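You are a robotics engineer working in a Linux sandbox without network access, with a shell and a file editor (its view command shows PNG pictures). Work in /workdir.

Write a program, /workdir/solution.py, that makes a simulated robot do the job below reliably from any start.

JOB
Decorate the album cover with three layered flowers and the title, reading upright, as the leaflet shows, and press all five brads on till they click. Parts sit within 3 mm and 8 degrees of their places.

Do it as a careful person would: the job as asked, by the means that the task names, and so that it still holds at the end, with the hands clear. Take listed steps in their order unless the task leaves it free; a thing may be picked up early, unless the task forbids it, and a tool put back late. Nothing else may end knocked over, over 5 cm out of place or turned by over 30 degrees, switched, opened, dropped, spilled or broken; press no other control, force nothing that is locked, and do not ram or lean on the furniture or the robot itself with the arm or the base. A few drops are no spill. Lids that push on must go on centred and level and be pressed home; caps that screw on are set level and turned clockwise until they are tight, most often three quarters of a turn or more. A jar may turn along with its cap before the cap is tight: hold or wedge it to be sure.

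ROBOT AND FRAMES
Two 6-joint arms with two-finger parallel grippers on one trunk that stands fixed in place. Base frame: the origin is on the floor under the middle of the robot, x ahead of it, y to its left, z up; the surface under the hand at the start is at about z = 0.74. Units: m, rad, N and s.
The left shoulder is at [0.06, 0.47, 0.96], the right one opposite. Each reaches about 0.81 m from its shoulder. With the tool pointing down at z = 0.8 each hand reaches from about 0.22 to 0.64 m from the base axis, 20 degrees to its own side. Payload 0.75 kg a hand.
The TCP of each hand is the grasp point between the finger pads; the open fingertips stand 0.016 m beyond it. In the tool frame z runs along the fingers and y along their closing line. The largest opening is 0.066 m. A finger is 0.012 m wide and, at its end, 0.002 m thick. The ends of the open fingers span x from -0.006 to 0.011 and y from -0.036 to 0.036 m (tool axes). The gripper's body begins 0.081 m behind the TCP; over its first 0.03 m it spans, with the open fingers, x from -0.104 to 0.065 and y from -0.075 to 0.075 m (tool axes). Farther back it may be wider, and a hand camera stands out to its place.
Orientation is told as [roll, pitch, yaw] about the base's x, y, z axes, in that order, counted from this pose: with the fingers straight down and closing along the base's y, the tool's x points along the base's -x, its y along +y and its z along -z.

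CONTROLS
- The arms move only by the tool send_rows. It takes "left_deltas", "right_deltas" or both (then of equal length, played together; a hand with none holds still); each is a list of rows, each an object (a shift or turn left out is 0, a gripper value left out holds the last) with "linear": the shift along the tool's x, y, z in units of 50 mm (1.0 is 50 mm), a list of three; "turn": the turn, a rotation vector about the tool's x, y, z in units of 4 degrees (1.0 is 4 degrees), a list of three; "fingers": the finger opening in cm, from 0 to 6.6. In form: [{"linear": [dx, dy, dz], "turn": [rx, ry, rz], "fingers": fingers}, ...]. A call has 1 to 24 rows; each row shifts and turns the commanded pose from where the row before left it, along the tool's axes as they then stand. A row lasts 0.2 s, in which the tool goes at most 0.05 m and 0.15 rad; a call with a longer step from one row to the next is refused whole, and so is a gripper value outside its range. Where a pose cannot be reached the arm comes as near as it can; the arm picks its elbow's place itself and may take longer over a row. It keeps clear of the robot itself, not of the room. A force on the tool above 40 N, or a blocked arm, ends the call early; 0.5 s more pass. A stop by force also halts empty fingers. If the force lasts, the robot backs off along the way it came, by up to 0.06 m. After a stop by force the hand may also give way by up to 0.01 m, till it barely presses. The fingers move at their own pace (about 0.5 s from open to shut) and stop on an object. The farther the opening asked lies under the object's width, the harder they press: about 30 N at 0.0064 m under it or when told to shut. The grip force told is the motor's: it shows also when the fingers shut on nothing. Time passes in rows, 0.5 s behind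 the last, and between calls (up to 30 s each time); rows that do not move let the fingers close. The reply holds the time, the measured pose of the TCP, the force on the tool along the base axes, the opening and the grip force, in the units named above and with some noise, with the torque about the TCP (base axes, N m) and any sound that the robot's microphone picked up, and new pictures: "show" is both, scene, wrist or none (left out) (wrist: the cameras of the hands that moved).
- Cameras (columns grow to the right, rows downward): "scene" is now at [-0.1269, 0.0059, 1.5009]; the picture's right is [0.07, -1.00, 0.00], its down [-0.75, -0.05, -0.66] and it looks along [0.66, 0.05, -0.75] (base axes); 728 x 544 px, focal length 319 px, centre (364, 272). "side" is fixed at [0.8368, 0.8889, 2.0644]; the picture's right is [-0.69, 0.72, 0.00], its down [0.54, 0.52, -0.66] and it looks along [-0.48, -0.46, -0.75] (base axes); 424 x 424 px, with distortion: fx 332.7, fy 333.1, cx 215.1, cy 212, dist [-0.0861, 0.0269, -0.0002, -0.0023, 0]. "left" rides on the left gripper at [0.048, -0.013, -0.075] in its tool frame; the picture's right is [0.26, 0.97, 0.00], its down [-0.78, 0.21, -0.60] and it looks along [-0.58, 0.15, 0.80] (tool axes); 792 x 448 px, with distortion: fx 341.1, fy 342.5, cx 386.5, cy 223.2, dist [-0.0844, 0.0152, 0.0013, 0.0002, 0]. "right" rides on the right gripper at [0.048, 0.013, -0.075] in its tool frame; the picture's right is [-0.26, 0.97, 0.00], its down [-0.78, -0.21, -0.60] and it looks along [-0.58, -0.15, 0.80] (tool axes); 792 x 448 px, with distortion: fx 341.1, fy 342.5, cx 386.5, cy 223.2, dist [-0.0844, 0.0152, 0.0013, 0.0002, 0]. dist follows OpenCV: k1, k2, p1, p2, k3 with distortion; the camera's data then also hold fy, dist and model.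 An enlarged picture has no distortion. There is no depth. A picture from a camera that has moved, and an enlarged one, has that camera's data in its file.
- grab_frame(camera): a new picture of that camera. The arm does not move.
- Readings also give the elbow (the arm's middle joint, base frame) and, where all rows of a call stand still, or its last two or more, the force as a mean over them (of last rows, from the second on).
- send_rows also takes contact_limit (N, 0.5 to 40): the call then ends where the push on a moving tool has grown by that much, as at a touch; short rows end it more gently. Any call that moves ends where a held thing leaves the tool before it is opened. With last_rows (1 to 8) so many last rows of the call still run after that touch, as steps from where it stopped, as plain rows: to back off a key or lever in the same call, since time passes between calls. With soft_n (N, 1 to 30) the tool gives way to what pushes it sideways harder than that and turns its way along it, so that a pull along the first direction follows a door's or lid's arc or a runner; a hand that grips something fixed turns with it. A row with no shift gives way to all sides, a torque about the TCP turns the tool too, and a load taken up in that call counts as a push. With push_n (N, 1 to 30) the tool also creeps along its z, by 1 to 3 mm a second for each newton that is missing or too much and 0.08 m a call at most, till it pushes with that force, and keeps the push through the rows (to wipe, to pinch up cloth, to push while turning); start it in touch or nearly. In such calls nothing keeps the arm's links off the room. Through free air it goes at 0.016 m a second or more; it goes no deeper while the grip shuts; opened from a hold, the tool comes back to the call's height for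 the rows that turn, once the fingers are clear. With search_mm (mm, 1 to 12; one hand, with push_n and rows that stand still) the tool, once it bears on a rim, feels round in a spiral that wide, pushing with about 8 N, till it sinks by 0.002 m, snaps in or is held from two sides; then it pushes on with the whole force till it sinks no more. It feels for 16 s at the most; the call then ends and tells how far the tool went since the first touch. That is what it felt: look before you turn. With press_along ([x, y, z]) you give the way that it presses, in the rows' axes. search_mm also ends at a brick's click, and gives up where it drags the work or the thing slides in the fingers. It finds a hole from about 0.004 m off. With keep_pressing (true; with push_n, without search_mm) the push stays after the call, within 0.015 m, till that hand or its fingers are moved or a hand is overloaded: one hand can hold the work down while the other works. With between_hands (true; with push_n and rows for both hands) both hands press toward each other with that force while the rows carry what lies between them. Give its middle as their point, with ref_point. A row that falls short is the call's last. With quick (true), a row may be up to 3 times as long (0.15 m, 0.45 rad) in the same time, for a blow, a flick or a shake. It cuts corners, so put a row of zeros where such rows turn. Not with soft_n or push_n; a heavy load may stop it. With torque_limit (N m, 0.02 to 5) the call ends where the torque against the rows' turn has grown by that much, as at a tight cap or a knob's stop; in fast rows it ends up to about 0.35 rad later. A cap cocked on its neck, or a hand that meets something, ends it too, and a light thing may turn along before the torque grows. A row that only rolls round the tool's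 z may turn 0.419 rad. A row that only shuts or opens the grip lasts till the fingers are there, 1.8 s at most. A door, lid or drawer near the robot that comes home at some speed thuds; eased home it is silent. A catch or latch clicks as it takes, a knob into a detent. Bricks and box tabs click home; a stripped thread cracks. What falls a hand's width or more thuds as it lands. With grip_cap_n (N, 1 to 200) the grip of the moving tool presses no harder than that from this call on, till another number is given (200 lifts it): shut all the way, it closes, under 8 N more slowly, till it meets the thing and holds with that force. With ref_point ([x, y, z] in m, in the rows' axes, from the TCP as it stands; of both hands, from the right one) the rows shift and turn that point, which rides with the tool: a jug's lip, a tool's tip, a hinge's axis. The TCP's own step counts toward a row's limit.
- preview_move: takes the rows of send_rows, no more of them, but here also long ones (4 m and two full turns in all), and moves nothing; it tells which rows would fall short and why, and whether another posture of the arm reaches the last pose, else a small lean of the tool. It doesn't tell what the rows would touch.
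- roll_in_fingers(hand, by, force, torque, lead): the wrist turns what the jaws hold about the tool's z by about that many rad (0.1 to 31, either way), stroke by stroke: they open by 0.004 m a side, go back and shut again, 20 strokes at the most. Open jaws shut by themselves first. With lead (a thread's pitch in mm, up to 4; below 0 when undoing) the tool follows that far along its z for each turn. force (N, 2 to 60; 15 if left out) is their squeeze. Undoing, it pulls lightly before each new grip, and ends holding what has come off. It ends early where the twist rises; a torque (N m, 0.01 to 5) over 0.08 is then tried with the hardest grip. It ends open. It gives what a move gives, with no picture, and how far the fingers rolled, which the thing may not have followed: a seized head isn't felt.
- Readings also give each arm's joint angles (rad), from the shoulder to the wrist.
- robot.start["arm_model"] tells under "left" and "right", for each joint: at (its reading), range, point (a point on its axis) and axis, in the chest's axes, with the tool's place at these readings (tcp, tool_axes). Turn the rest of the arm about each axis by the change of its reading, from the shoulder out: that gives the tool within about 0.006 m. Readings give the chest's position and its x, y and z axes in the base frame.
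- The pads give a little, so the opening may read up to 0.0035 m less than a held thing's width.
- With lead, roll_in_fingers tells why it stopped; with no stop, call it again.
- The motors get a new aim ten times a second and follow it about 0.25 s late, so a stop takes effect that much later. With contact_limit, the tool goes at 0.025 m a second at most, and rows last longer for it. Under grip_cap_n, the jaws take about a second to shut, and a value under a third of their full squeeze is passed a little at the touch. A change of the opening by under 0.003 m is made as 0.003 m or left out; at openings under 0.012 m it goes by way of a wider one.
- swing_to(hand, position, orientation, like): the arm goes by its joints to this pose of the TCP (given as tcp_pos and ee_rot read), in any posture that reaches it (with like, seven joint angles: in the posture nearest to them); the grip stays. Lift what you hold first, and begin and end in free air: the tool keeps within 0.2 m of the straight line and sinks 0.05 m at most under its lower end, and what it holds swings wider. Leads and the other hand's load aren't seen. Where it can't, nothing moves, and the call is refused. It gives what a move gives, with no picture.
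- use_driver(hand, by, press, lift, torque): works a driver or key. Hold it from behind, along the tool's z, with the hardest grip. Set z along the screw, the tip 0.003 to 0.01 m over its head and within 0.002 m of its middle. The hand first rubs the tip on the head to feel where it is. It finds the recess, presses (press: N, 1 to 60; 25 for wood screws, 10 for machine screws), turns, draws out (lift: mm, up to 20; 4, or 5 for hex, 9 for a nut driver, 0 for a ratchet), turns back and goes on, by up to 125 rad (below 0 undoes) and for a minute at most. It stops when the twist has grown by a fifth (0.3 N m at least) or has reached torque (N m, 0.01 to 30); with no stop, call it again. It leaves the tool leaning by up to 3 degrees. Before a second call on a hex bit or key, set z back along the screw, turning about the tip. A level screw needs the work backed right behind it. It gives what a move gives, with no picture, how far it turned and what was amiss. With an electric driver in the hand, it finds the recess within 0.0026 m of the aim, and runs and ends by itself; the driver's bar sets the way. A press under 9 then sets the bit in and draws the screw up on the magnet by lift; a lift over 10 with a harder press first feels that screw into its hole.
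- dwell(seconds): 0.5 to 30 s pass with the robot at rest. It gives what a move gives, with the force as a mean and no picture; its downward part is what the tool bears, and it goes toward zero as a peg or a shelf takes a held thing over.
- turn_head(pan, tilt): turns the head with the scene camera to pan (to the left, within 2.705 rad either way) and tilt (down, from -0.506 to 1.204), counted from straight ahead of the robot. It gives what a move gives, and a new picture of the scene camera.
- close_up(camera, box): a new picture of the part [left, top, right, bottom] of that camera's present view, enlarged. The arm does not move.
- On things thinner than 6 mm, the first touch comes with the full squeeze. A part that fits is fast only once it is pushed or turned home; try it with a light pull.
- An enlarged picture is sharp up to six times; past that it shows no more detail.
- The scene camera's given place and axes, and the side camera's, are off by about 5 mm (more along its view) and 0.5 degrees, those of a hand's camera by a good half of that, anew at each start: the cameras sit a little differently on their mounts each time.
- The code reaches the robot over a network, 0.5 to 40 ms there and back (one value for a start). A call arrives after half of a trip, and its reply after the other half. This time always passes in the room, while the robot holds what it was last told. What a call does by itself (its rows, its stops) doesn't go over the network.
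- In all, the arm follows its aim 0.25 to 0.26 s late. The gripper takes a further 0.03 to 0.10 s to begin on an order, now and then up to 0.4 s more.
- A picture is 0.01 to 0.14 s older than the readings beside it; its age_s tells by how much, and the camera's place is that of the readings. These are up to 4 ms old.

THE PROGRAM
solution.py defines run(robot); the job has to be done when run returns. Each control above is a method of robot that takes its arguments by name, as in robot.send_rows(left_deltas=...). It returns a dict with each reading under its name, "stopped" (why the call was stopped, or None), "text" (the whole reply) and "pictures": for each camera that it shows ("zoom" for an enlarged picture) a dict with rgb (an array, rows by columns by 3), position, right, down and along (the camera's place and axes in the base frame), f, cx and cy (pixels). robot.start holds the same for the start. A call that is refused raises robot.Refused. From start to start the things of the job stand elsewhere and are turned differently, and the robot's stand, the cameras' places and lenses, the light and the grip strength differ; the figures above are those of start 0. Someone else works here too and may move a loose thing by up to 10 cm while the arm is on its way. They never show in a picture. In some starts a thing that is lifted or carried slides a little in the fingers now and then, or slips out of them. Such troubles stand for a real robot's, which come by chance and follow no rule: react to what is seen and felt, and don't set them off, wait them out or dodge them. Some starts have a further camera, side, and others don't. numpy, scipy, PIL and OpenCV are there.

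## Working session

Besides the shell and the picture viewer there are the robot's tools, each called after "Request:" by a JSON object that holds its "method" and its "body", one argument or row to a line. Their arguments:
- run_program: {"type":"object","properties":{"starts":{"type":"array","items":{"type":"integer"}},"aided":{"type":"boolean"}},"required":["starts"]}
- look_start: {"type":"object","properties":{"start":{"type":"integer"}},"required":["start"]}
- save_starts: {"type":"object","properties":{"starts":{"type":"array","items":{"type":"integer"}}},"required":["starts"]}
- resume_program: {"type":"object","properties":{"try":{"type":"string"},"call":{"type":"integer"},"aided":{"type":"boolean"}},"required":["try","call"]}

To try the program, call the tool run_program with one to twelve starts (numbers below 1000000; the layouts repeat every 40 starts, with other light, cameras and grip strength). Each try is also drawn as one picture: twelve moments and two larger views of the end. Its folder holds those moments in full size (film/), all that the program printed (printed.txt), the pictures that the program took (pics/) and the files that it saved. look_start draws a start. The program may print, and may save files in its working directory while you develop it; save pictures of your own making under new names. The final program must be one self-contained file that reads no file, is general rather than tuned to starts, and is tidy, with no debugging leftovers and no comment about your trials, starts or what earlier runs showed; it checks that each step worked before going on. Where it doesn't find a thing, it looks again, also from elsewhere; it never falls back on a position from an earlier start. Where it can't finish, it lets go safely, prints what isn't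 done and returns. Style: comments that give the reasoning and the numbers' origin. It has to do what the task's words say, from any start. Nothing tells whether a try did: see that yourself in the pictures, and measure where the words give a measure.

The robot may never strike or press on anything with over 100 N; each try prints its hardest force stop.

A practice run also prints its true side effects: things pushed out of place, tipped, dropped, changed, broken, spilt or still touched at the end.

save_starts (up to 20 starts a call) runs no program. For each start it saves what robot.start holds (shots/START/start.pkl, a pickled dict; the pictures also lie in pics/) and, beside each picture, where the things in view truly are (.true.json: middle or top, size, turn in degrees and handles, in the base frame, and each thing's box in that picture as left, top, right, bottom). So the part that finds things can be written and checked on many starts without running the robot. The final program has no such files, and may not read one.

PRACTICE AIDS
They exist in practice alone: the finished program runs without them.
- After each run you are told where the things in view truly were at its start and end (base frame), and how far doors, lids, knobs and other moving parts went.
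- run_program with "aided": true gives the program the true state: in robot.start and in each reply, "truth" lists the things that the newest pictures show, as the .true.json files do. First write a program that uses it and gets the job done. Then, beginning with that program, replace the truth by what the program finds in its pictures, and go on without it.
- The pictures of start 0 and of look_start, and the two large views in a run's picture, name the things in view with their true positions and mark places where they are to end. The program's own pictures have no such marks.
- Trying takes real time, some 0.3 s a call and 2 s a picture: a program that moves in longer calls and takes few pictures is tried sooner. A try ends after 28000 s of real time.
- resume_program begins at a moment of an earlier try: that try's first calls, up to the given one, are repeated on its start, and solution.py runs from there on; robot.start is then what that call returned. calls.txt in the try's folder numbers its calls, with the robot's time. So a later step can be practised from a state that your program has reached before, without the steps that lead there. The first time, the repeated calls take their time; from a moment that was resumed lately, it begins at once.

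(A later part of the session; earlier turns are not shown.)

View /workdir/view/a.png

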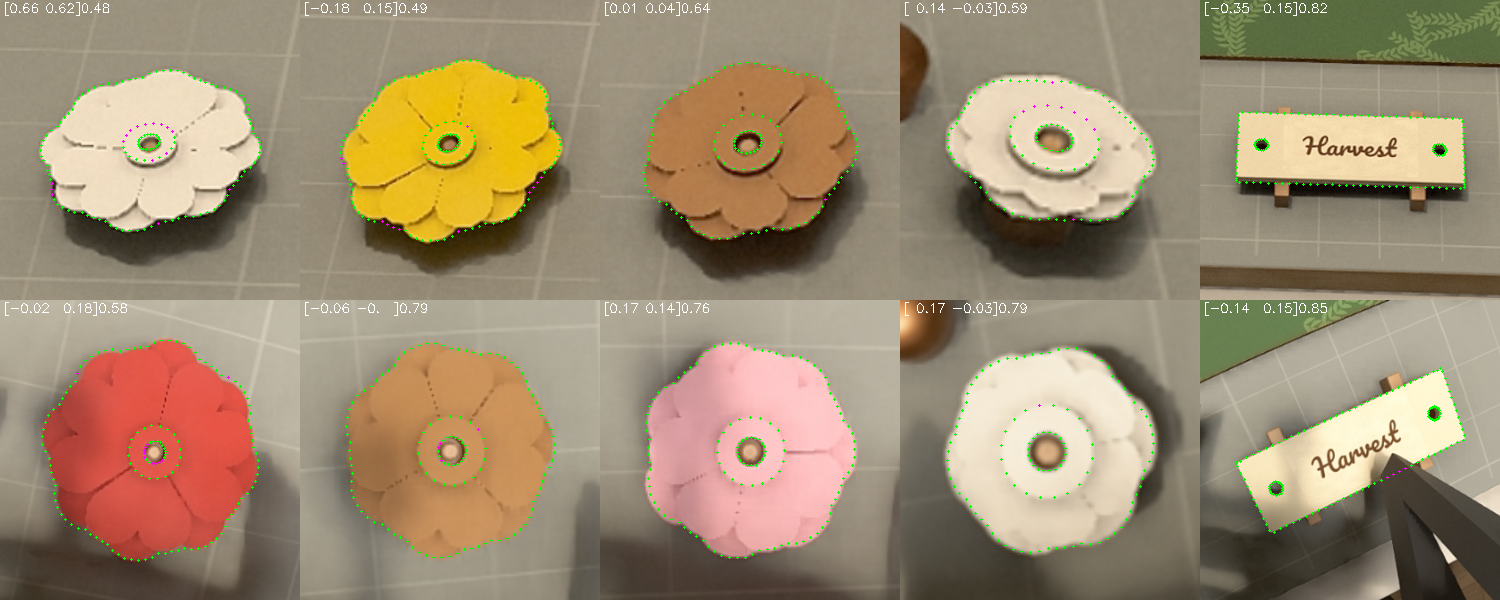

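```bash
cd /workdir && ls -la . src dev && cat src/a_geometry.py src/b_arm.py
```

```text
.:
total 68
drwxr-xr-x  9 agent agent  4096 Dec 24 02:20 .
drwxr-xr-x 22 root  root   4096 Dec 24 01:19 ..
drwxr-xr-x  2 agent agent  4096 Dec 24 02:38 dev
drwxr-xr-x  2 agent agent  4096 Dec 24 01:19 pics
drwxr-xr-x 16 agent agent  4096 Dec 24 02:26 runs
drwxr-xr-x 42 agent agent  4096 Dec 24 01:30 shots
-rw-r--r--  1 agent agent 29208 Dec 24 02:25 solution.py
drwxr-xr-x  2 agent agent  4096 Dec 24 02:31 src
drwxr-xr-x  3 agent agent  4096 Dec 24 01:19 start0
drwxr-xr-x  2 agent agent  4096 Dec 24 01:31 view

dev:
total 1104
drwxr-xr-x 2 agent agent   4096 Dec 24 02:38 .
drwxr-xr-x 9 agent agent   4096 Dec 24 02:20 ..
-rw-r--r-- 1 agent agent    788 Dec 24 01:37 an1.py
-rw-r--r-- 1 agent agent   3510 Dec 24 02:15 an10.py
-rw-r--r-- 1 agent agent    859 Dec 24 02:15 an11.py
-rw-r--r-- 1 agent agent    726 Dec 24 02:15 an12.py
-rw-r--r-- 1 agent agent    952 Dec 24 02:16 an13.py
-rw-r--r-- 1 agent agent    895 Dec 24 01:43 an2.py
-rw-r--r-- 1 agent agent    541 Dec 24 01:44 an3.py
-rw-r--r-- 1 agent agent   1784 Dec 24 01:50 an4.py
-rw-r--r-- 1 agent agent    592 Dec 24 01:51 an5.py
-rw-r--r-- 1 agent agent   1583 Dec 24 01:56 an6.py
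-rw-r--r-- 1 agent agent   1314 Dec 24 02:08 an7.py
-rw-r--r-- 1 agent agent   3046 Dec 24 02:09 an8.py
-rw-r--r-- 1 agent agent   2490 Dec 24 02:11 an9.py
-rw-r--r-- 1 agent agent    234 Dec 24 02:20 build.py
-rw-r--r-- 1 agent agent   2378 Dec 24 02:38 env.py
-rw-r--r-- 1 agent agent   3942 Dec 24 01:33 lib0.py
-rw-r--r-- 1 agent agent 979207 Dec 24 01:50 map0.pkl
-rw-r--r-- 1 agent agent    956 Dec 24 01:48 ortho.py
-rw-r--r-- 1 agent agent   1221 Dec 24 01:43 plot.py
-rw-r--r-- 1 agent agent   1861 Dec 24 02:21 rec.py
-rw-r--r-- 1 agent agent    256 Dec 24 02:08 show.py
-rw-r--r-- 1 agent agent    434 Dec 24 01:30 summ.py
-rw-r--r-- 1 agent agent    861 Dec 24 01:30 summ2.py
-rw-r--r-- 1 agent agent    306 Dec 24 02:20 t1.py
-rw-r--r-- 1 agent agent    451 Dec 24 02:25 t2.py
-rw-r--r-- 1 agent agent   1215 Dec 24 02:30 t3.py
-rw-r--r-- 1 agent agent    168 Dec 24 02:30 t4.py
-rw-r--r-- 1 agent agent   1218 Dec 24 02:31 t5.py
-rw-r--r-- 1 agent agent    748 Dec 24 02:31 t6.py
-rw-r--r-- 1 agent agent   2245 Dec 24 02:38 t7.py
-rw-r--r-- 1 agent agent   1390 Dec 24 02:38 t8.py
-rw-r--r-- 1 agent agent    558 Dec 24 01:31 tile.py
-rw-r--r-- 1 agent agent   4741 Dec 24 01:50 vis0.py
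-rw-r--r-- 1 agent agent   2681 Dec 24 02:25 x1.py

src:
total 52
drwxr-xr-x 2 agent agent  4096 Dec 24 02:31 .
drwxr-xr-x 9 agent agent  4096 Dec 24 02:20 ..
-rw-r--r-- 1 agent agent  3314 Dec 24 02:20 a_geometry.py
-rw-r--r-- 1 agent agent 11956 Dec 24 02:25 b_arm.py
-rw-r--r-- 1 agent agent  9687 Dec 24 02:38 c_view.py
-rw-r--r-- 1 agent agent 14767 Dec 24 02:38 d_parts.py
"""Decorate the album cover: three layered flowers, the title plate and five brads.

The arms are soft and their readings are off by millimetres and degrees, while a hole has to
meet a post within little more than a millimetre. So nothing is done by dead reckoning:

* The head camera maps the board: its printed grid, the ferns on the cover, posts and parts.
* Each hand picture is matched to that map, which tells where the hand truly is. The readings
  are corrected from these sightings and then bridge the last few centimetres.
* Each part is measured where it lies, again in the fingers, and once more in its place.

Lengths are in mm and angles in rad, headings and tilts in degrees. Poses are 4 x 4 matrices,
mostly in the board's frame: origin in the middle of its top, x away from the robot, z up.
"""
import itertools

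import cv2
import numpy as np
from numpy.linalg import inv, norm
from scipy.ndimage import gaussian_filter1d
from scipy.spatial.transform import Rotation


class Trouble(Exception):
    """A step did not work out; the caller looks again and tries anew."""


# ---------------------------------------------------------------------------------------------
# Geometry
# ---------------------------------------------------------------------------------------------

X, Y, Z = range(3)


def frame(rotation, position):
    pose = np.eye(4)
    pose[:3, :3], pose[:3, 3] = rotation, position
    return pose


def shift(x, y, z):
    return frame(np.eye(3), (x, y, z))


def turn(axis, angle):
    """The turn about a coordinate axis; an array of angles gives an array of poses."""
    pose = np.tile(np.eye(4), np.shape(angle) + (1, 1))
    a, b = (axis + 1) % 3, (axis + 2) % 3
    pose[..., a, a] = pose[..., b, b] = np.cos(angle)
    pose[..., b, a], pose[..., a, b] = np.sin(angle), -np.sin(angle)
    return pose


def apply(pose, points):
    return np.asarray(points, float) @ pose[:3, :3].T + pose[:3, 3]


def twist(pose):
    """Shift and rotation vector of a pose."""
    return np.r_[pose[:3, 3], Rotation.from_matrix(pose[:3, :3]).as_rotvec()]


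def from_twist(values):
    return frame(Rotation.from_rotvec(values[3:]).as_matrix(), values[:3])


def nudged(pose, values):
    """The pose shifted, and turned about its own origin, along the outer axes."""
    return frame(from_twist(values)[:3, :3] @ pose[:3, :3], pose[:3, 3] + values[:3])


def between(start, end, count):
    """So many even steps along the straight way, the last one being `end`."""
    step = twist(inv(start) @ end) / count
    return [start @ from_twist(step * k) for k in range(1, count + 1)]


def at_height(pose, z):
    return shift(0, 0, z - pose[Z, 3]) @ pose


def yaw_of(pose):
    return np.arctan2(pose[Y, X], pose[X, X])


def wrapped(angle, period=2 * np.pi):
    return (angle + period / 2) % period - period / 2


def ring(radius, z, count=48):
    angle = np.arange(count) * 2 * np.pi / count
    return np.c_[radius * np.cos(angle), radius * np.sin(angle), np.full(count, float(z))]


def attitude(heading, tilt):
    """The tool leaning by `tilt`, fingers toward `heading`, with the hand camera on top.

    At a tilt of 30 degrees that camera looks straight down on what the fingers hold.
    """
    return turn(Z, np.radians(heading)) @ turn(Y, -np.radians(tilt)) @ turn(X, np.pi)


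# ---------------------------------------------------------------------------------------------
# Arms
# ---------------------------------------------------------------------------------------------

class Chain:
    """Kinematics of one arm in the base frame; the dimensions are those of its arm_model."""

    UPPER, FORE, HAND = 305.85, 300.0, 199.74
    RAISED = 1.3748                     # slope of the upper arm when the shoulder reads zero

    def __init__(self, hand):
        self.sign = -1 if hand == "left" else 1     # the left arm counts its rolls backward
        self.shoulder = np.array([60.2, -470.0 * self.sign, 959.9])

    def links(self, q):
        """The TCP's pose, and a point and the direction of each joint's axis."""
        joints = ((Z, q[0], 0), (Y, q[1] - self.RAISED, self.UPPER),
                  (Y, q[2] + self.RAISED - np.pi / 2, self.FORE),
                  (X, q[3], 0), (Y, q[4], 0), (X, q[5], self.HAND))
        pose, points, axes = shift(*self.shoulder), [], []
        for axis, angle, length in joints:
            sign = 1 if axis == Y else self.sign
            points.append(pose[:3, 3])
            axes.append(sign * pose[:3, axis])
            pose = pose @ turn(axis, sign * angle) @ shift(length, 0, 0)
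        return pose @ turn(Y, np.pi / 2), np.array(points), np.array(axes)

    def pose(self, q):
        return self.links(q)[0]

    def jacobian(self, q):
        """Shift and turn of the TCP, along the tool's axes, per rad of each joint."""
        pose, points, axes = self.links(q)
        return np.c_[np.cross(axes, pose[:3, 3] - points) @ pose[:3, :3], axes @ pose[:3, :3]].T

    def joints(self, pose):
        """Joint angles for one or many TCP poses, elbow up; out of reach the arm is straight."""
        wrist = pose[..., :3, 3] - self.HAND * pose[..., :3, Z] - self.shoulder
        waist = np.arctan2(wrist[..., Y], wrist[..., X])
        excess = (wrist ** 2).sum(-1) - self.UPPER ** 2 - self.FORE ** 2
        bend = np.arccos(np.clip(excess / (2 * self.UPPER * self.FORE), -1, 1))
        slope = (np.arctan2(wrist[..., Z], norm(wrist[..., :2], axis=-1))
                 + np.arctan2(self.FORE * np.sin(bend), self.UPPER + self.FORE * np.cos(bend)))
        rest = turn(Y, slope - bend) @ turn(Z, -waist) @ pose @ turn(Y, -np.pi / 2)
        return np.stack([self.sign * waist, self.RAISED - slope, bend + np.pi / 2 - self.RAISED,
                         self.sign * np.arctan2(rest[..., Y, X], -rest[..., Z, X]),
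                         np.arccos(np.clip(rest[..., X, X], -1, 1)),
                         self.sign * np.arctan2(rest[..., X, Y], rest[..., X, Z])], -1)


class Correction:
    """Where the tool truly is, relative to its reading, learnt from the hand's pictures.

    A Gaussian process: each joint has an offset that drifts with the posture, and the board and
    the camera's mount are a little off. It is exact at the latest sighting.
    """

    JOINT, DRIFT = 0.03, 0.008                          # rad; the tool is off by 2 to 6 degrees
    BOARD = 8.0                                         # the head camera's error at the board
    MOUNT = np.diag([3.0] * 3 + [0.008] * 3) ** 2
    NOISE = np.diag([0.5] * 3 + [0.004] * 3) ** 2

    def __init__(self, chain):
        self.chain = chain
        self.sightings = []
        self.known = self.weights = None
        self.rest = np.zeros(6)

    def describe(self, q):
        return q, self.chain.jacobian(q), np.r_[self.chain.pose(q)[:3, :3].T, np.zeros((3, 3))]

    def covariance(self, q, jacobian, axes):
        """Between the error in this posture and the errors in all the sighted ones."""
        postures, jacobians, frames = self.known
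        share = self.JOINT ** 2 + self.DRIFT ** 2 * np.exp(-((postures - q)[:, :5] ** 2).sum(1))
        return np.hstack(share[:, None, None] * (jacobian @ jacobians.transpose(0, 2, 1))
                         + self.BOARD ** 2 * (axes @ frames.transpose(0, 2, 1)) + self.MOUNT)

    def add(self, q, error):
        self.sightings = self.sightings[-39:] + [(self.describe(q), twist(error))]
        described, errors = zip(*self.sightings)
        self.known = [np.array(column) for column in zip(*described)]
        table = np.vstack([self.covariance(*entry) for entry in described])
        self.weights = np.linalg.solve(table + np.kron(np.eye(len(errors)), self.NOISE),
                                       np.concatenate(errors))
        self.rest = errors[-1] - table[-6:] @ self.weights

    def at(self, q):
        if not self.sightings:
            return np.eye(4)
        return from_twist(self.covariance(*self.describe(q)) @ self.weights + self.rest)


class Arm:
    """One arm, steered by its "toe": the point midway between the fingertips' lower corners."""

    WIDEST = 66.0
    # A joint comes to rest SAG + PLAY short of its aim when it has moved up its scale, and
    # SAG - PLAY when down: weight and friction. These typical values are refined while working.
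    SAG = np.array([0, -9, 0, 0, -2, 0]) / 1000
    PLAY = np.array([2.5, 20, 10, 2, 3, 3.5]) / 1000

    def __init__(self, robot, hand):
        self.robot, self.hand = robot, hand
        self.chain = Chain(hand)
        self.correction = Correction(self.chain)
        self.board = np.eye(4)                      # the board's pose, once it has been found
        self.toe = shift(-2, 0, 16)                 # from the TCP; measured in the first pictures
        self.lag = np.array([self.SAG - self.PLAY, self.SAG + self.PLAY])
        self.take(robot.start)
        self.aim = self.reading
        camera = inv(self.reading) @ told_pose(robot.start["pictures"][hand])
        self.mount = frame(camera[:3, :3], (48, 13 * self.chain.sign, -75))

    def take(self, reply):
        """Keep the readings of a reply."""
        self.reply = reply
        angles = Rotation.from_euler("xyz", reply[self.hand + "_ee_rot"])
        self.reading = frame(angles.as_matrix() @ np.diag([-1, 1, -1]),
                             1000 * np.array(reply[self.hand + "_tcp_pos"]))
        self.q = self.chain.joints(self.reading)
        self.width = 1000 * reply[self.hand + "_width"]

    @property
    def tool(self):
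        return inv(self.board) @ self.reading @ self.correction.at(self.q)

    @property
    def pose(self):
        return self.tool @ self.toe

    def sighted(self, camera):
        """Learn from a picture that has shown the hand camera's true pose."""
        self.correction.add(self.q, inv(self.reading) @ self.board @ camera @ inv(self.mount))

    def joints_for(self, pose):
        """The joint readings at which the toe truly has this pose."""
        tool = self.board @ pose @ inv(self.toe)
        q = self.chain.joints(tool)
        for _ in range(4):
            q = self.chain.joints(tool @ inv(self.correction.at(q)))
        return q

    def send(self, aims, fingers=None, **options):
        """Lead the commanded TCP through these poses (base frame), within the limits of a row."""
        rows = []
        for aim in aims:
            way = twist(inv(self.aim) @ aim)
            for pose in between(self.aim, aim, 1 + int(max(norm(way[:3]) / 49, norm(way[3:]) / 0.148))):
                step = twist(inv(self.aim) @ pose).round(9)
                rows.append({"linear": (step[:3] / 50).tolist(),
                             "turn": (np.degrees(step[3:]) / 4).tolist()})
                self.aim = pose
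        if fingers is not None:
            rows[0]["fingers"] = float(np.clip(fingers, 0, self.WIDEST)) / 10
        for first in range(0, len(rows), 24):
            self.take(self.robot.send_rows(**{self.hand + "_deltas": rows[first:first + 24]}, **options))
            if self.reply["stopped"]:
                self.aim = self.reading
                raise Trouble(f"the {self.hand} arm was stopped: {self.reply['stopped']}")

    def follow(self, path, **options):
        """Go through these joint angles, aiming ahead of each joint by as much as it lags."""
        start, aims, way = self.q, [], np.zeros(6)
        for before, q in zip([start] + path, path):
            way = np.clip(way + (q - before) / 0.001, -1, 1)
            lead = self.lag.mean(0) + way * (self.lag[1] - self.lag[0]) / 2
            aims.append(self.chain.pose(q + lead))
        self.send(aims, **options)

    def line(self, goal, step=20.0, **options):
        """Move the toe along a straight line."""
        way = twist(inv(self.pose) @ goal)
        count = 1 + int(max(norm(way[:3]) / step, norm(way[3:]) / 0.1))
        self.follow([self.joints_for(pose) for pose in between(self.pose, goal, count)], **options)

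    def travel(self, goal, **options):
        """Go a long way by the joints, which keeps them in range, and never dip on the way."""
        start, end = self.q, self.joints_for(goal)
        heights = self.pose[Z, 3], goal[Z, 3]
        # With the camera on top the last joint is near one end of its range; to get to the other
        # end the hand spins once round, which swings the fingers and their load lower.
        arch = 45 if abs(end[5] - start[5]) > 2 else 0
        count = 2 + int(max(norm(goal[:3, 3] - self.pose[:3, 3]) / 42, abs(end - start).max() / 0.14))
        path = []
        for share in np.arange(1, count) / count:
            q = start + share * (end - start)
            tool = self.chain.pose(q)
            height = (inv(self.board) @ tool @ self.correction.at(q) @ self.toe)[Z, 3]
            wanted = np.interp(share, (0, 1), heights) + arch * min(1, 5 * share, 5 - 5 * share)
            path.append(self.chain.joints(shift(0, 0, max(0, wanted - height)) @ tool))
        self.follow(path + [end], **options)

    def settle(self, goal, across, height, point=(0, 0, 0), angle=0.03):
        """Correct until `point` (toe frame) is this close to where the goal puts it.

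        Every move lands a little off, and the big joints move in jerks. So each correction
        uses the lightest joints that can make it, at the price of a slight lean.
        """
        tolerance = np.array([across, across, height, angle, angle, angle])
        for _ in range(14):
            now, wanted = self.pose @ shift(*point), goal @ shift(*point)
            miss = np.r_[wanted[:3, 3] - now[:3, 3], twist(wanted @ inv(now))[3:]] / tolerance
            if max(norm(miss[:2]), abs(miss[Z]), norm(miss[3:])) < 1:
                return
            slopes = self.slopes(point) / tolerance[:, None]
            for joints in ([3, 4, 5], [0, 3, 4, 5], [0, 2, 3, 4, 5], list(range(6))):
                step = np.zeros(6)
                weights = np.array([3, 3, 1.5, 1, 1, 1])
                step[joints] = np.linalg.lstsq(slopes[:, joints] * weights[:, None], miss * weights, rcond=None)[0]
                if norm(miss - slopes @ step) < 0.8:
                    break
            wanted = self.q + step
            self.follow([wanted])
            for joint in np.flatnonzero(abs(step) > 0.001):
                self.lag[int(step[joint] > 0), joint] += 0.6 * np.clip((wanted - self.q)[joint], -0.015, 0.015)
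        raise Trouble(f"the {self.hand} hand does not come to rest where it should")

    def slopes(self, point):
        """Shift and turn of `point` (toe frame), along the board's axes, per rad of each joint."""
        shifts, turns = self.tool[:3, :3] @ self.chain.jacobian(self.q).reshape(2, 3, 6)
        lever = apply(self.pose, point) - self.tool[:3, 3]
        return np.r_[shifts + np.cross(turns.T, lever).T, turns]

    def swing(self, q):
        """Let the robot find its own way to these joint angles, well above the work."""
        self.aim = self.chain.pose(q)
        angles = Rotation.from_matrix(self.aim[:3, :3] @ np.diag([-1, 1, -1])).as_euler("xyz")
        self.take(self.robot.swing_to(hand=self.hand, position=(self.aim[:3, 3] / 1000).tolist(),
                                      orientation=angles.tolist(), like=np.insert(q, 2, 0).tolist()))
```

```bash
cd /workdir && cat src/c_view.py src/d_parts.py
```

```text
# ---------------------------------------------------------------------------------------------
# Pictures and the map of the board
# ---------------------------------------------------------------------------------------------

# The kit, as measured on it. The board lies on the table and the cover in brackets on the board.
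TABLE_HEIGHT = 740.0
BOARD_HALF, BOARD_THICKNESS = np.array([165.0, 345.0]), 18.0
COVER_MIDDLE, COVER_HALF, COVER_TOP = np.array([40.0, 0.0]), 102.5, 3.0
SPINE = 14.0                            # the brown strip along the cover's left edge
COVER_GREEN = np.array([0.50, 0.69, 0.42])      # as multiples of the board's grey
GRID_PITCH, GRID_ORIGIN = 25.42, np.array([0.1, -12.7])


def told_pose(picture):
    """The camera's pose in the base frame, as the robot believes it to be."""
    axes = np.array([picture["right"], picture["down"], picture["along"]]).T
    return frame(Rotation.from_matrix(axes).as_matrix(), 1000 * np.array(picture["position"]))


def lattice(middle, half, spacing):
    """Points of a level patch round `middle`; rows run along x and columns along y."""
    counts = np.ceil(np.broadcast_to(half, 2) / spacing - 1e-6)
    x, y = np.meshgrid(*[np.arange(-n, n + 1) * spacing for n in counts], indexing="ij")
    return np.stack([x, y, np.zeros_like(x)], -1) + middle


class View:
    """A picture with its lens and its camera's pose."""

    def __init__(self, picture, pose):
        self.rgb = np.asarray(picture["rgb"], np.float32)
        self.size = np.array(self.rgb.shape[1::-1])
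        self.pose = pose
        self.focal = np.array([picture["f"], picture.get("fy", picture["f"])])
        self.centre = np.array([picture["cx"], picture["cy"]]) - 0.5
        self.distortion = np.array(picture.get("dist", np.zeros(5)), float)
        self.free = np.ones(self.rgb.shape[:2], np.float32)     # 0 where the fingers are
        self.grey = None                                        # the board's colour in this camera

    def project(self, points):
        local = apply(inv(self.pose), points)
        depth = np.maximum(local[..., Z], 1.0)
        x, y = local[..., X] / depth, local[..., Y] / depth
        k1, k2, p1, p2, k3 = self.distortion
        r = np.minimum(x * x + y * y, 4)
        gain = 1 + r * (k1 + r * (k2 + r * k3))
        return self.centre + self.focal * np.stack(
            [x * gain + 2 * p1 * x * y + p2 * (r + 2 * x * x),
             y * gain + 2 * p2 * x * y + p1 * (r + 2 * y * y)], -1)

    def at(self, pixels, layer=None):
        """The picture, or another layer of its size, at these pixels (two axes of them at most)."""
        grid = np.float32(pixels).reshape(-1, pixels.shape[-2], 2)
        if layer is None:
            values = cv2.remap(self.rgb, grid, None, cv2.INTER_LINEAR, borderMode=cv2.BORDER_REPLICATE)
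            return values.reshape(pixels.shape[:-1] + (3,))
        return cv2.remap(layer, grid, None, cv2.INTER_NEAREST).reshape(pixels.shape[:-1])

    def colours(self, points):
        return self.at(self.project(points))

    def shows(self, points):
        return self.at(self.project(points), self.free) > 0

    def off_centre(self, point):
        """0 in the middle of the picture, 1 at its border."""
        return abs(2 * self.project(point) / self.size - 1).max()


def fit_pose(pose, residuals, scale, spread):
    """One robust Gauss-Newton step; `spread` is how freely each of the six components may move."""
    now = residuals(pose)
    weights = np.repeat(1 / (scale + (now ** 2).sum(1) / scale), now.shape[1])
    slopes = np.array([(residuals(nudged(pose, probe * 1e-4)) - now).ravel() * 1e4
                       for probe in np.diag(spread)]).T * weights[:, None]
    step = np.linalg.solve(slopes.T @ slopes + np.eye(6), -slopes.T @ (now.ravel() * weights))
    return nudged(pose, step * spread)


class BoardMap:
    """Marks by which a camera finds its pose: the grid's crossings and patches of the ferns."""

    SPACING, HALF = 0.4, 7.2            # a mark is 37 x 37 samples, about as fine as the pictures

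    def __init__(self, views):
        """Map the board from enlarged pictures of the head camera, and correct their pose."""
        line = np.exp(-0.5 * (lattice(0, self.HALF, self.SPACING)[..., :2] / 0.5) ** 2)
        cross = np.float32(line.max(-1))
        cross -= cv2.GaussianBlur(cross, (0, 0), 3)
        self.marks = [(point, cross)
                      for point in lattice((*GRID_ORIGIN, 0), BOARD_HALF, GRID_PITCH).reshape(-1, 3)
                      if (abs(point[:2]) < BOARD_HALF - 8).all()
                      and abs(point[:2] - COVER_MIDDLE).max() > COVER_HALF + 10]
        points, misses = self.register(views, 10)
        # The printed lines are not quite evenly spaced: put each where it is seen.
        for point, _ in self.marks:
            for axis in (X, Y):
                same = abs(points[:, axis] - point[axis]) < 2
                point[axis] += np.median(misses[same, axis]) if same.any() else 0
        for point in lattice((*COVER_MIDDLE, COVER_TOP), 94, 9.4).reshape(-1, 3):
            view = min(views, key=lambda view: view.off_centre(point))
            patch = view.colours(lattice(point, self.HALF + 8 * self.SPACING, self.SPACING))
            pattern, inner = self.relief(patch)[8:-8, 8:-8], patch[8:-8, 8:-8] / view.grey
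            detail = np.linalg.eigvalsh(np.cov([slope.ravel() for slope in np.gradient(pattern)]))
            # Only flat, green patches with detail in every direction: no posts, no blank cloth.
            if detail[0] > 1e-4 and (inner[..., 1] > 1.08 * inner[..., 0]).mean() > 0.995:
                self.marks.append((point, pattern))

    @staticmethod
    def relief(patch):
        """Fine light and dark detail, free of shadows and of the picture's brightness."""
        light = np.log(patch @ np.float32([0.4, 0.5, 0.1]) + 8)
        return np.clip(cv2.GaussianBlur(light, (0, 0), 0.7) - cv2.GaussianBlur(light, (0, 0), 3),
                       -0.12, 0.12)

    def matches(self, view, reach):
        """Each mark that is found within `reach`, with the camera's ray to it."""
        shown = view.shows(np.array([point for point, _ in self.marks]))
        for point, pattern in itertools.compress(self.marks, shown):
            if point[Z] == 0 and reach > GRID_PITCH / 2:
                continue                # so far off, one crossing cannot be told from the next
            patch = self.relief(view.colours(lattice(point, self.HALF + reach, self.SPACING)))
            score = cv2.matchTemplate(patch, pattern, cv2.TM_CCOEFF_NORMED)
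            i, j = np.unravel_index(score.argmax(), score.shape)
            if score[i, j] > 0.5 and 0 < min(i, j) and max(i, j) < len(score) - 1:
                before, peak, after = np.array([score[i - 1:i + 2, j], score[i, j - 1:j + 2]]).T
                place = (i, j) + (before - after) / (2 * (before - 2 * peak + after) - 1e-9)
                seen = point + (*(place - len(score) // 2) * self.SPACING, 0)
                yield point, apply(inv(view.pose), seen)

    def register(self, views, reach):
        """Correct the pose that these views share. Gives the matched marks and their misses."""
        def misses(pose):
            rays = local @ pose[:3, :3].T
            return (pose[:3, 3] + rays * (points - pose[:3, 3])[:, Z:] / rays[:, Z:] - points)[:, :2]

        pose = views[0].pose
        for within in (reach, 4, 1.6):
            found = [match for view in views for match in self.matches(view, within)]
            if len(found) < 6:
                raise Trouble("too little of the board is in view")
            points, local = map(np.array, zip(*found))
            for scale in np.geomspace(within, 0.2, 10):
                pose = fit_pose(pose, misses, scale, [20] * 3 + [0.1] * 3)
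            for view in views:
                view.pose = pose
        good = norm(misses(pose), axis=1) < 0.8
        if good.sum() < max(6, 0.6 * len(good)):
            raise Trouble("the picture does not match the board")
        # The white balance comes from the plain ground round the marks, where it is not in shadow.
        greys = []
        for point in points[good]:
            view = min(views, key=lambda view: view.off_centre(point))
            plain = np.percentile(view.colours(point + ring(6, 0, 21)), 30, axis=0)
            greys.append(plain / COVER_GREEN if point[Z] else plain)
        greys.sort(key=sum)
        for view in views:
            view.grey = np.median(greys[len(greys) // 3:], 0)
        return points[good], misses(pose)[good]


def find_board(picture):
    """The board's pose in the base frame, from the green cover on it; None if that isn't seen."""
    view = View(picture, told_pose(picture))
    spacing, top = 2.0, TABLE_HEIGHT + BOARD_THICKNESS
    points = lattice((550, 0, top + COVER_TOP), (400, 600), spacing)
    red, green, blue = np.moveaxis(cv2.GaussianBlur(view.colours(points), (0, 0), 1) + 8, -1, 0)
    mask = np.uint8((green > 1.05 * red) & (green * green > 1.5 * red * blue) & view.shows(points))
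    mask = cv2.morphologyEx(mask, cv2.MORPH_OPEN, np.ones((3, 3), np.uint8))
    for contour in cv2.findContours(mask, cv2.RETR_EXTERNAL, cv2.CHAIN_APPROX_NONE)[0]:
        outline = np.float32(points[contour[:, 0, 1], contour[:, 0, 0], :2])
        middle, sides, angle = cv2.minAreaRect(outline)
        if (abs(np.array(sides) - (2 * COVER_HALF - SPINE / 2)).max() < 22
                and cv2.contourArea(outline) > 0.8 * sides[0] * sides[1]):
            yaw = np.radians(wrapped(angle, 90))
            return shift(*middle, top) @ turn(Z, yaw) @ shift(*(-COVER_MIDDLE + (0, SPINE / 2)), 0)
    return None


# ---------------------------------------------------------------------------------------------
# Finding things by their outlines
# ---------------------------------------------------------------------------------------------

# Red, green and blue as multiples of the board's grey, which takes out light and colour cast.
COLOURS = {"white": (1.73, 1.68, 1.69), "yellow": (1.74, 1.40, 0.15), "red": (1.31, 0.37, 0.34),
           "pink": (1.73, 1.18, 1.37), "orange": (1.71, 0.87, 0.26), "brown": (1.21, 0.80, 0.49),
           "teal": (0.37, 0.83, 0.86), "cream": (1.76, 1.64, 1.46), "copper": (0.56, 0.31, 0.13),
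           "black": (0.25, 0.25, 0.25)}
LOOK_ALIKE = {"orange": "brown", "brown": "orange", "pink": "white"}


def colour_gap(colours, grey, name, darkest=0.3):
    """How far these colours are from the named one, in the shade or light that suits best."""
    shades = np.geomspace(0.15, 2.6, 30) if name == "copper" else np.geomspace(darkest, 1.25, 20)
    tones = np.sqrt(np.minimum(shades[:, None] * grey * COLOURS[name], 255) + 8, dtype=np.float32)
    seen = np.sqrt(colours + 8)
    squares = ((seen ** 2).sum(-1, keepdims=True) - 2 * seen @ tones.T) / (tones ** 2).sum(1) + 1
    return np.sqrt(np.maximum(squares.min(-1), 0))


def loop(points, slack=1.0):
    """A closed curve as rows of point, direction and slack (how inexact the edge is, 1 at best)."""
    return np.c_[points, np.roll(points, -1, 0) - np.roll(points, 1, 0), np.full(len(points), slack)]


def strokes(ends, spacing):
    """Straight edges, in the same form."""
    rows = []
    for start, end in ends:
        count = 1 + int(norm(end - start) / spacing)
        rows += [np.r_[start + (end - start) * (k + 0.5) / count, end - start, 1] for k in range(count)]
    return np.array(rows)


def silhouette(view, pose, corners, spacing):
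    """The outline of a convex body as this camera sees it."""
    hull = corners[cv2.convexHull(np.float32(view.project(apply(pose, corners))), returnPoints=False)[:, 0]]
    return strokes(zip(hull, np.roll(hull, -1, 0)), spacing)


NO_EDGES = np.zeros((0, 7))


class Rosette:
    """A paper flower with a hub; at yaw 0 a petal points to the right, as in the leaflet."""

    height = 5.0
    inner = np.r_[loop(ring(6.18, 2.5, 20)), loop(ring(2.53, 2.5, 20))]     # hub and hole

    def __init__(self, radius, petals):
        self.radius, self.period = radius, 2 * np.pi / petals
        self.width = 1.9 * radius                       # what the fingers close on
        self.grips = np.arange(18, 360, 36)             # headings at which they bear squarely
        self.footprint = (0, 0, radius)
        self.skin = np.r_[ring(0.6 * radius, 1, 12), ring(0.8 * radius, 1, 12)]
        rim = ring(1, 0, 12 * petals)
        off_petal = wrapped(np.arctan2(rim[:, Y], rim[:, X]) + np.pi / 2, self.period) / self.period
        rim *= (1.015 * radius * np.maximum(0.93, 1 - 0.07 * abs(3 * off_petal) ** 2.3))[:, None]
        self.petals = loop(rim, 2.0)                    # no two petals are quite alike

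    def outline(self, view, pose):
        return self.petals


class Title:
    """The title plate; at yaw 0 it reads upright."""

    height, width, radius, period = 4.0, 32.0, 50.0, np.pi
    grips = np.array([90, 270])
    footprint = (16, 47, 0)
    holes = np.array([(0, 37, 0), (0, -37, 0)])
    corners = np.array(list(itertools.product((-15.9, 15.9), (-46.9, 46.9), (-2, 2))))
    skin = np.array(list(itertools.product((-12, 12), range(-42, 43, 12), [2])))
    inner = np.vstack([loop(ring(2.75, 2, 20) + hole) for hole in holes])

    def outline(self, view, pose):
        return silhouette(view, pose, self.corners, 3)

    @staticmethod
    def upright(view, pose):
        """Whether the word reads upright in this pose: only tall letters stand out of the line."""
        points = lattice((0, 0, 2), (11, 24), 0.3)
        light = view.colours(apply(pose, points))[..., 1]
        ink = light < 0.7 * cv2.dilate(light, np.ones((9, 9), np.uint8))
        heights = points[ink & view.shows(apply(pose, points))][:, X]
        if len(heights) < 300:
            raise Trouble("the title's lettering cannot be read")
        return ((heights - heights.mean()) ** 3).mean() > 0


class Brad:
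    """A copper cap, chamfered on top, with the hole for the post in its flat underside."""

    height, width, radius, period = 10.0, 14.0, 7.0, 0
    grips = np.arange(0, 360, 10)
    footprint = (0, 0, 7)
    corners = np.r_[ring(7, -5), ring(7, 2), ring(5, 5)]
    skin = np.r_[ring(4, 5, 8), ring(5.5, 3, 12)]
    inner = NO_EDGES

    def outline(self, view, pose):
        return silhouette(view, pose, self.corners, 1)


class Disc:
    """A flat circle: the foot of a post, or the hole in a brad."""

    height, period, inner = 0.0, 0, NO_EDGES

    def __init__(self, radius):
        self.radius = radius
        self.skin = ring(0.75 * radius, 0, 12)

    def outline(self, view, pose):
        return loop(ring(self.radius, 0, 40))


class Fingers:
    """The two fingers at an opening, in the toe's frame, as measured in hand pictures."""

    inner = NO_EDGES

    def __init__(self, opening):
        self.opening = opening
        self.radius = opening / 2 + 20
        self.skin = np.array([self.section(side, back).mean(0) for side in (-1, 1) for back in (6, 12, 18)])

    def section(self, side, back):
        """A finger's corners so far behind its end: inner lower, inner upper, outer upper, outer lower."""
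        inner, outer = self.opening / 2 - 0.15 + 0.104 * back, self.opening / 2 + 1.4 + 0.45 * back
        lower, upper = -0.375 * back, 10 + 0.2 * back
        return np.array([(lower, inner, back), (upper, inner, back),
                         (upper, outer, back), (lower, outer, back)]) * (1, side, -1)

    def outline(self, view, pose):
        ends = []
        for side in (-1, 1):
            end, behind = self.section(side, 0), self.section(side, 16)
            ends += [(end[0], end[1]), (end[0], behind[0]), (end[2], behind[2])]
        return strokes(ends, 0.7)

    def hide(self, view, toe):
        """Mark the pixels that the fingers cover, and a little more for their blurred edges."""
        for side in (-1, 1):
            corners = apply(toe, np.r_[self.section(side, 0), self.section(side, 70)])
            hull = cv2.convexHull(np.int32(view.project(corners).round()))
            cv2.fillConvexPoly(view.free, hull, 0)
            cv2.polylines(view.free, [hull], True, 0, 5)


def search(view, shape, colour, trials, reach, count=3):
    """Likely poses: each trial pose is slid level, up to `reach`, over edges and colour that suit."""
    spacing = 0.6 if shape.radius < 10 or reach < 20 else 1.0
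    border = int(shape.radius / spacing) + 12
    camera, found, layers = view.pose[:3, 3], [], {}
    for trial in trials:
        middle = trial[:3, 3]
        if tuple(middle) not in layers:
            points = lattice(middle, reach + border * spacing, spacing)
            colours, shown = cv2.GaussianBlur(view.colours(points), (0, 0), 0.6), view.shows(points)
            dx, dy = np.gradient(np.log(colours + 15), axis=(0, 1))
            # An edge's direction as a doubled angle, so that light-dark and dark-light count
            # alike; its strength levels off, so that no single hard edge decides.
            gain = shown / ((dx * dx + dy * dy).sum(-1) + 0.005)
            edges = [cv2.GaussianBlur(np.float32(layer.sum(-1) * gain), (0, 0), 1)
                     for layer in (dx * dx - dy * dy, 2 * dx * dy)]
            likeness = np.exp(-(colour_gap(colours, view.grey, colour) / 0.08) ** 2)
            layers[tuple(middle)] = points, *edges, np.float32(np.where(shown, likeness, 0.5))
        points, straight, slanted, likeness = layers[tuple(middle)]

        def on_plane(local):
            rays = apply(trial, local) - camera
            return (camera + rays * (middle - camera)[Z] / rays[:, Z:] - middle)[:, :2] / spacing

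        def mean_over(layer, local, weights):
            kernel = np.zeros((2 * border + 1,) * 2, np.float32)
            cells = np.clip(on_plane(local).round().astype(int) + border, 0, 2 * border)
            np.add.at(kernel, tuple(cells.T), weights / len(local))
            return cv2.matchTemplate(layer, kernel, cv2.TM_CCORR)

        outline, along, _ = np.hsplit(shape.outline(view, trial), [3, 6])
        direction = on_plane(outline + 0.01 * along) - on_plane(outline)
        doubled = 2 * np.arctan2(direction[:, X], -direction[:, Y])
        score = ((mean_over(straight, outline, np.cos(doubled)) + mean_over(slanted, outline, np.sin(doubled)))
                 * mean_over(likeness, shape.skin, 1))
        peaks = (score == cv2.dilate(score, np.ones((11, 11), np.uint8))) & (score > 0.03)
        found += [(score[i, j], frame(trial[:3, :3], points[i + border, j + border]))
                  for i, j in np.argwhere(peaks)]
    return [pose for _, pose in sorted(found, key=lambda entry: -entry[0])[:count]]


def nearest_edges(view, pose, edges, reach):
    """For each point of an outline: the sharpest edge within `reach` mm across it.

    Gives that edge's pixel, the outline's normal in pixels per mm, and whether there is an edge.
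    """
    points = apply(pose, edges[:, :3])
    pixels = view.project(points)
    normals = (view.project(apply(pose, edges[:, :3] + 0.01 * edges[:, 3:])) - pixels)[:, ::-1] * (1, -1)
    normals /= norm(normals, axis=1, keepdims=True) + 1e-12
    scale = view.focal[0] / apply(inv(view.pose), pose[:3, 3])[Z]
    within = np.maximum(reach * scale * edges[:, 6:], 1.5)
    half = np.ceil(2 * within.max()) + 5
    steps = np.arange(-half, half + 1) / 2
    profile = view.at(pixels[:, None] + steps[:, None] * normals[:, None])
    slope = gaussian_filter1d(profile, 1.4, axis=1, order=1) / (profile.mean(1, keepdims=True) + 15)
    # A change of hue counts for more than one of brightness, which a shadow makes too.
    strength = norm(slope - 0.6 * slope.mean(-1, keepdims=True), axis=-1)
    best = (strength * (abs(steps) <= within)).argmax(1)
    before, peak, after = (strength[np.arange(len(best)), best + k] for k in (-1, 0, 1))
    sharp = (peak > np.maximum(before, after)) & (peak > 0.009)
    offset = steps[best] + sharp * (before - after) / (4 * (before - 2 * peak + after) - 1e-12)
    return pixels + offset[:, None] * normals, normals / scale, sharp & view.shows(points)


def refine(view, shape, pose, spread, reaches=(1.5, 0.9, 0.6)):
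    """Fit the shape's outline to the picture. Gives the pose and the share of it that is met."""
    def misses(trial):
        gaps = (view.project(apply(trial, edges[:, :3])) - pixels) * normals / edges[:, 6:]
        return gaps.sum(1, keepdims=True)[sharp]

    for reach in reaches:
        edges = np.r_[shape.outline(view, pose), shape.inner]
        pixels, normals, sharp = nearest_edges(view, pose, edges, reach)
        if sharp.sum() < 10:
            return pose, 0.0
        for scale in (reach / 2, reach / 3, reach / 4):
            pose = fit_pose(pose, misses, scale, spread)
    shown = view.shows(apply(pose, edges[:, :3])).sum()
    return pose, np.exp(-(misses(pose) / 0.4) ** 2).sum() / max(shown, 0.55 * len(edges))


def coloured_share(view, shape, colour, pose):
    """The share of the outline that has this colour on its inside and another on its outside."""
    rim = view.project(apply(pose, shape.outline(view, pose)[:, :3]))
    outward = rim - view.project(pose[:3, 3])
    outward *= 3 / norm(outward, axis=1, keepdims=True)
    shown = view.at(rim - outward, view.free) * view.at(rim + outward, view.free) > 0
    inside, outside = view.at(rim - 1.5 * outward), view.at(rim + outward)
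    gap_in, gap_out = colour_gap(np.array([inside, outside]), view.grey, colour)
    differs = (gap_out > gap_in + 0.04) | (inside.sum(1) > 1.06 * outside.sum(1))
    return (shown & differs & (gap_in < 0.12)).sum() / max(shown.sum(), 0.5 * len(rim))


def measure_toe(view, arm):
    """Where the fingertips are relative to the TCP, as seen from the camera's nominal mount."""
    true_pose, view.pose = view.pose, arm.mount
    fingers = Fingers(arm.width)
    trials = [shift(-0.55 * depth, 0, 16 + depth) for depth in range(-9, 10, 3)]   # along the view
    fits = [refine(view, fingers, pose, [2, 2, 2, 0, 0, 0])
            for pose in search(view, fingers, "black", trials, 12)]
    view.pose = true_pose
    return max(fits, key=lambda fit: fit[1], default=(None, 0.0))


def ground(place):
    """Height of the cover, the board or the table, whichever is uppermost there."""
    if abs(place[:2] - COVER_MIDDLE).max() < COVER_HALF:
        return COVER_TOP
    return 0.0 if (abs(place[:2]) < BOARD_HALF + 1).all() else -BOARD_THICKNESS


class Part:
    """One thing to put on the cover: what it looks like, where it is and where it belongs."""

    def __init__(self, name, shape, colour, place):
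        self.name, self.shape, self.colour = name, shape, colour
        self.place = shift(*place)      # poses are those of a part's middle
        self.pose = None
        self.done = False

    def candidates(self, view, around, reach, levels, count=3):
        """Poses in which such a part is seen near there, best first, standing on one of the levels."""
        yaws = np.radians(np.arange(-90, 90, 6)) if isinstance(self.shape, Title) else [0]
        trials = [shift(*around[:2], level + self.shape.height / 2) @ turn(Z, yaw)
                  for level in levels for yaw in yaws]
        fits = [self.fit(view, pose) for pose in search(view, self.shape, self.colour, trials, reach, count)]
        return sorted([fit for fit in fits if fit[1] > 0.5], key=lambda fit: -fit[1])

    def fit(self, view, pose, rise=None):
        """The part's exact pose near this one, and how well it is met: 0 for the wrong colour."""
        if rise is None:                # only from nearby does its size tell its height
            rise = 3 if view.pose[Z, 3] < 300 else 0
        turns = (0, 1 / 3, -1 / 3) if isinstance(self.shape, Rosette) else (0,)
        spread = [2, 2, rise, 0, 0, 0.1 if self.shape.period else 0]
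        pose, quality = max((refine(view, self.shape, pose @ turn(Z, share * self.shape.period), spread)
                             for share in turns), key=lambda fit: fit[1])
        skin = apply(pose, self.shape.skin)
        colours = view.colours(skin)[view.shows(skin)]
        if len(colours) < 5:
            return pose, 0.0
        gaps = [np.median(colour_gap(colours, view.grey, name))
                for name in (self.colour, LOOK_ALIKE.get(self.colour, self.colour))]
        if gaps[0] > min(0.1, gaps[1]):
            return pose, 0.0
        return pose, quality * coloured_share(view, self.shape, self.colour, pose)
```

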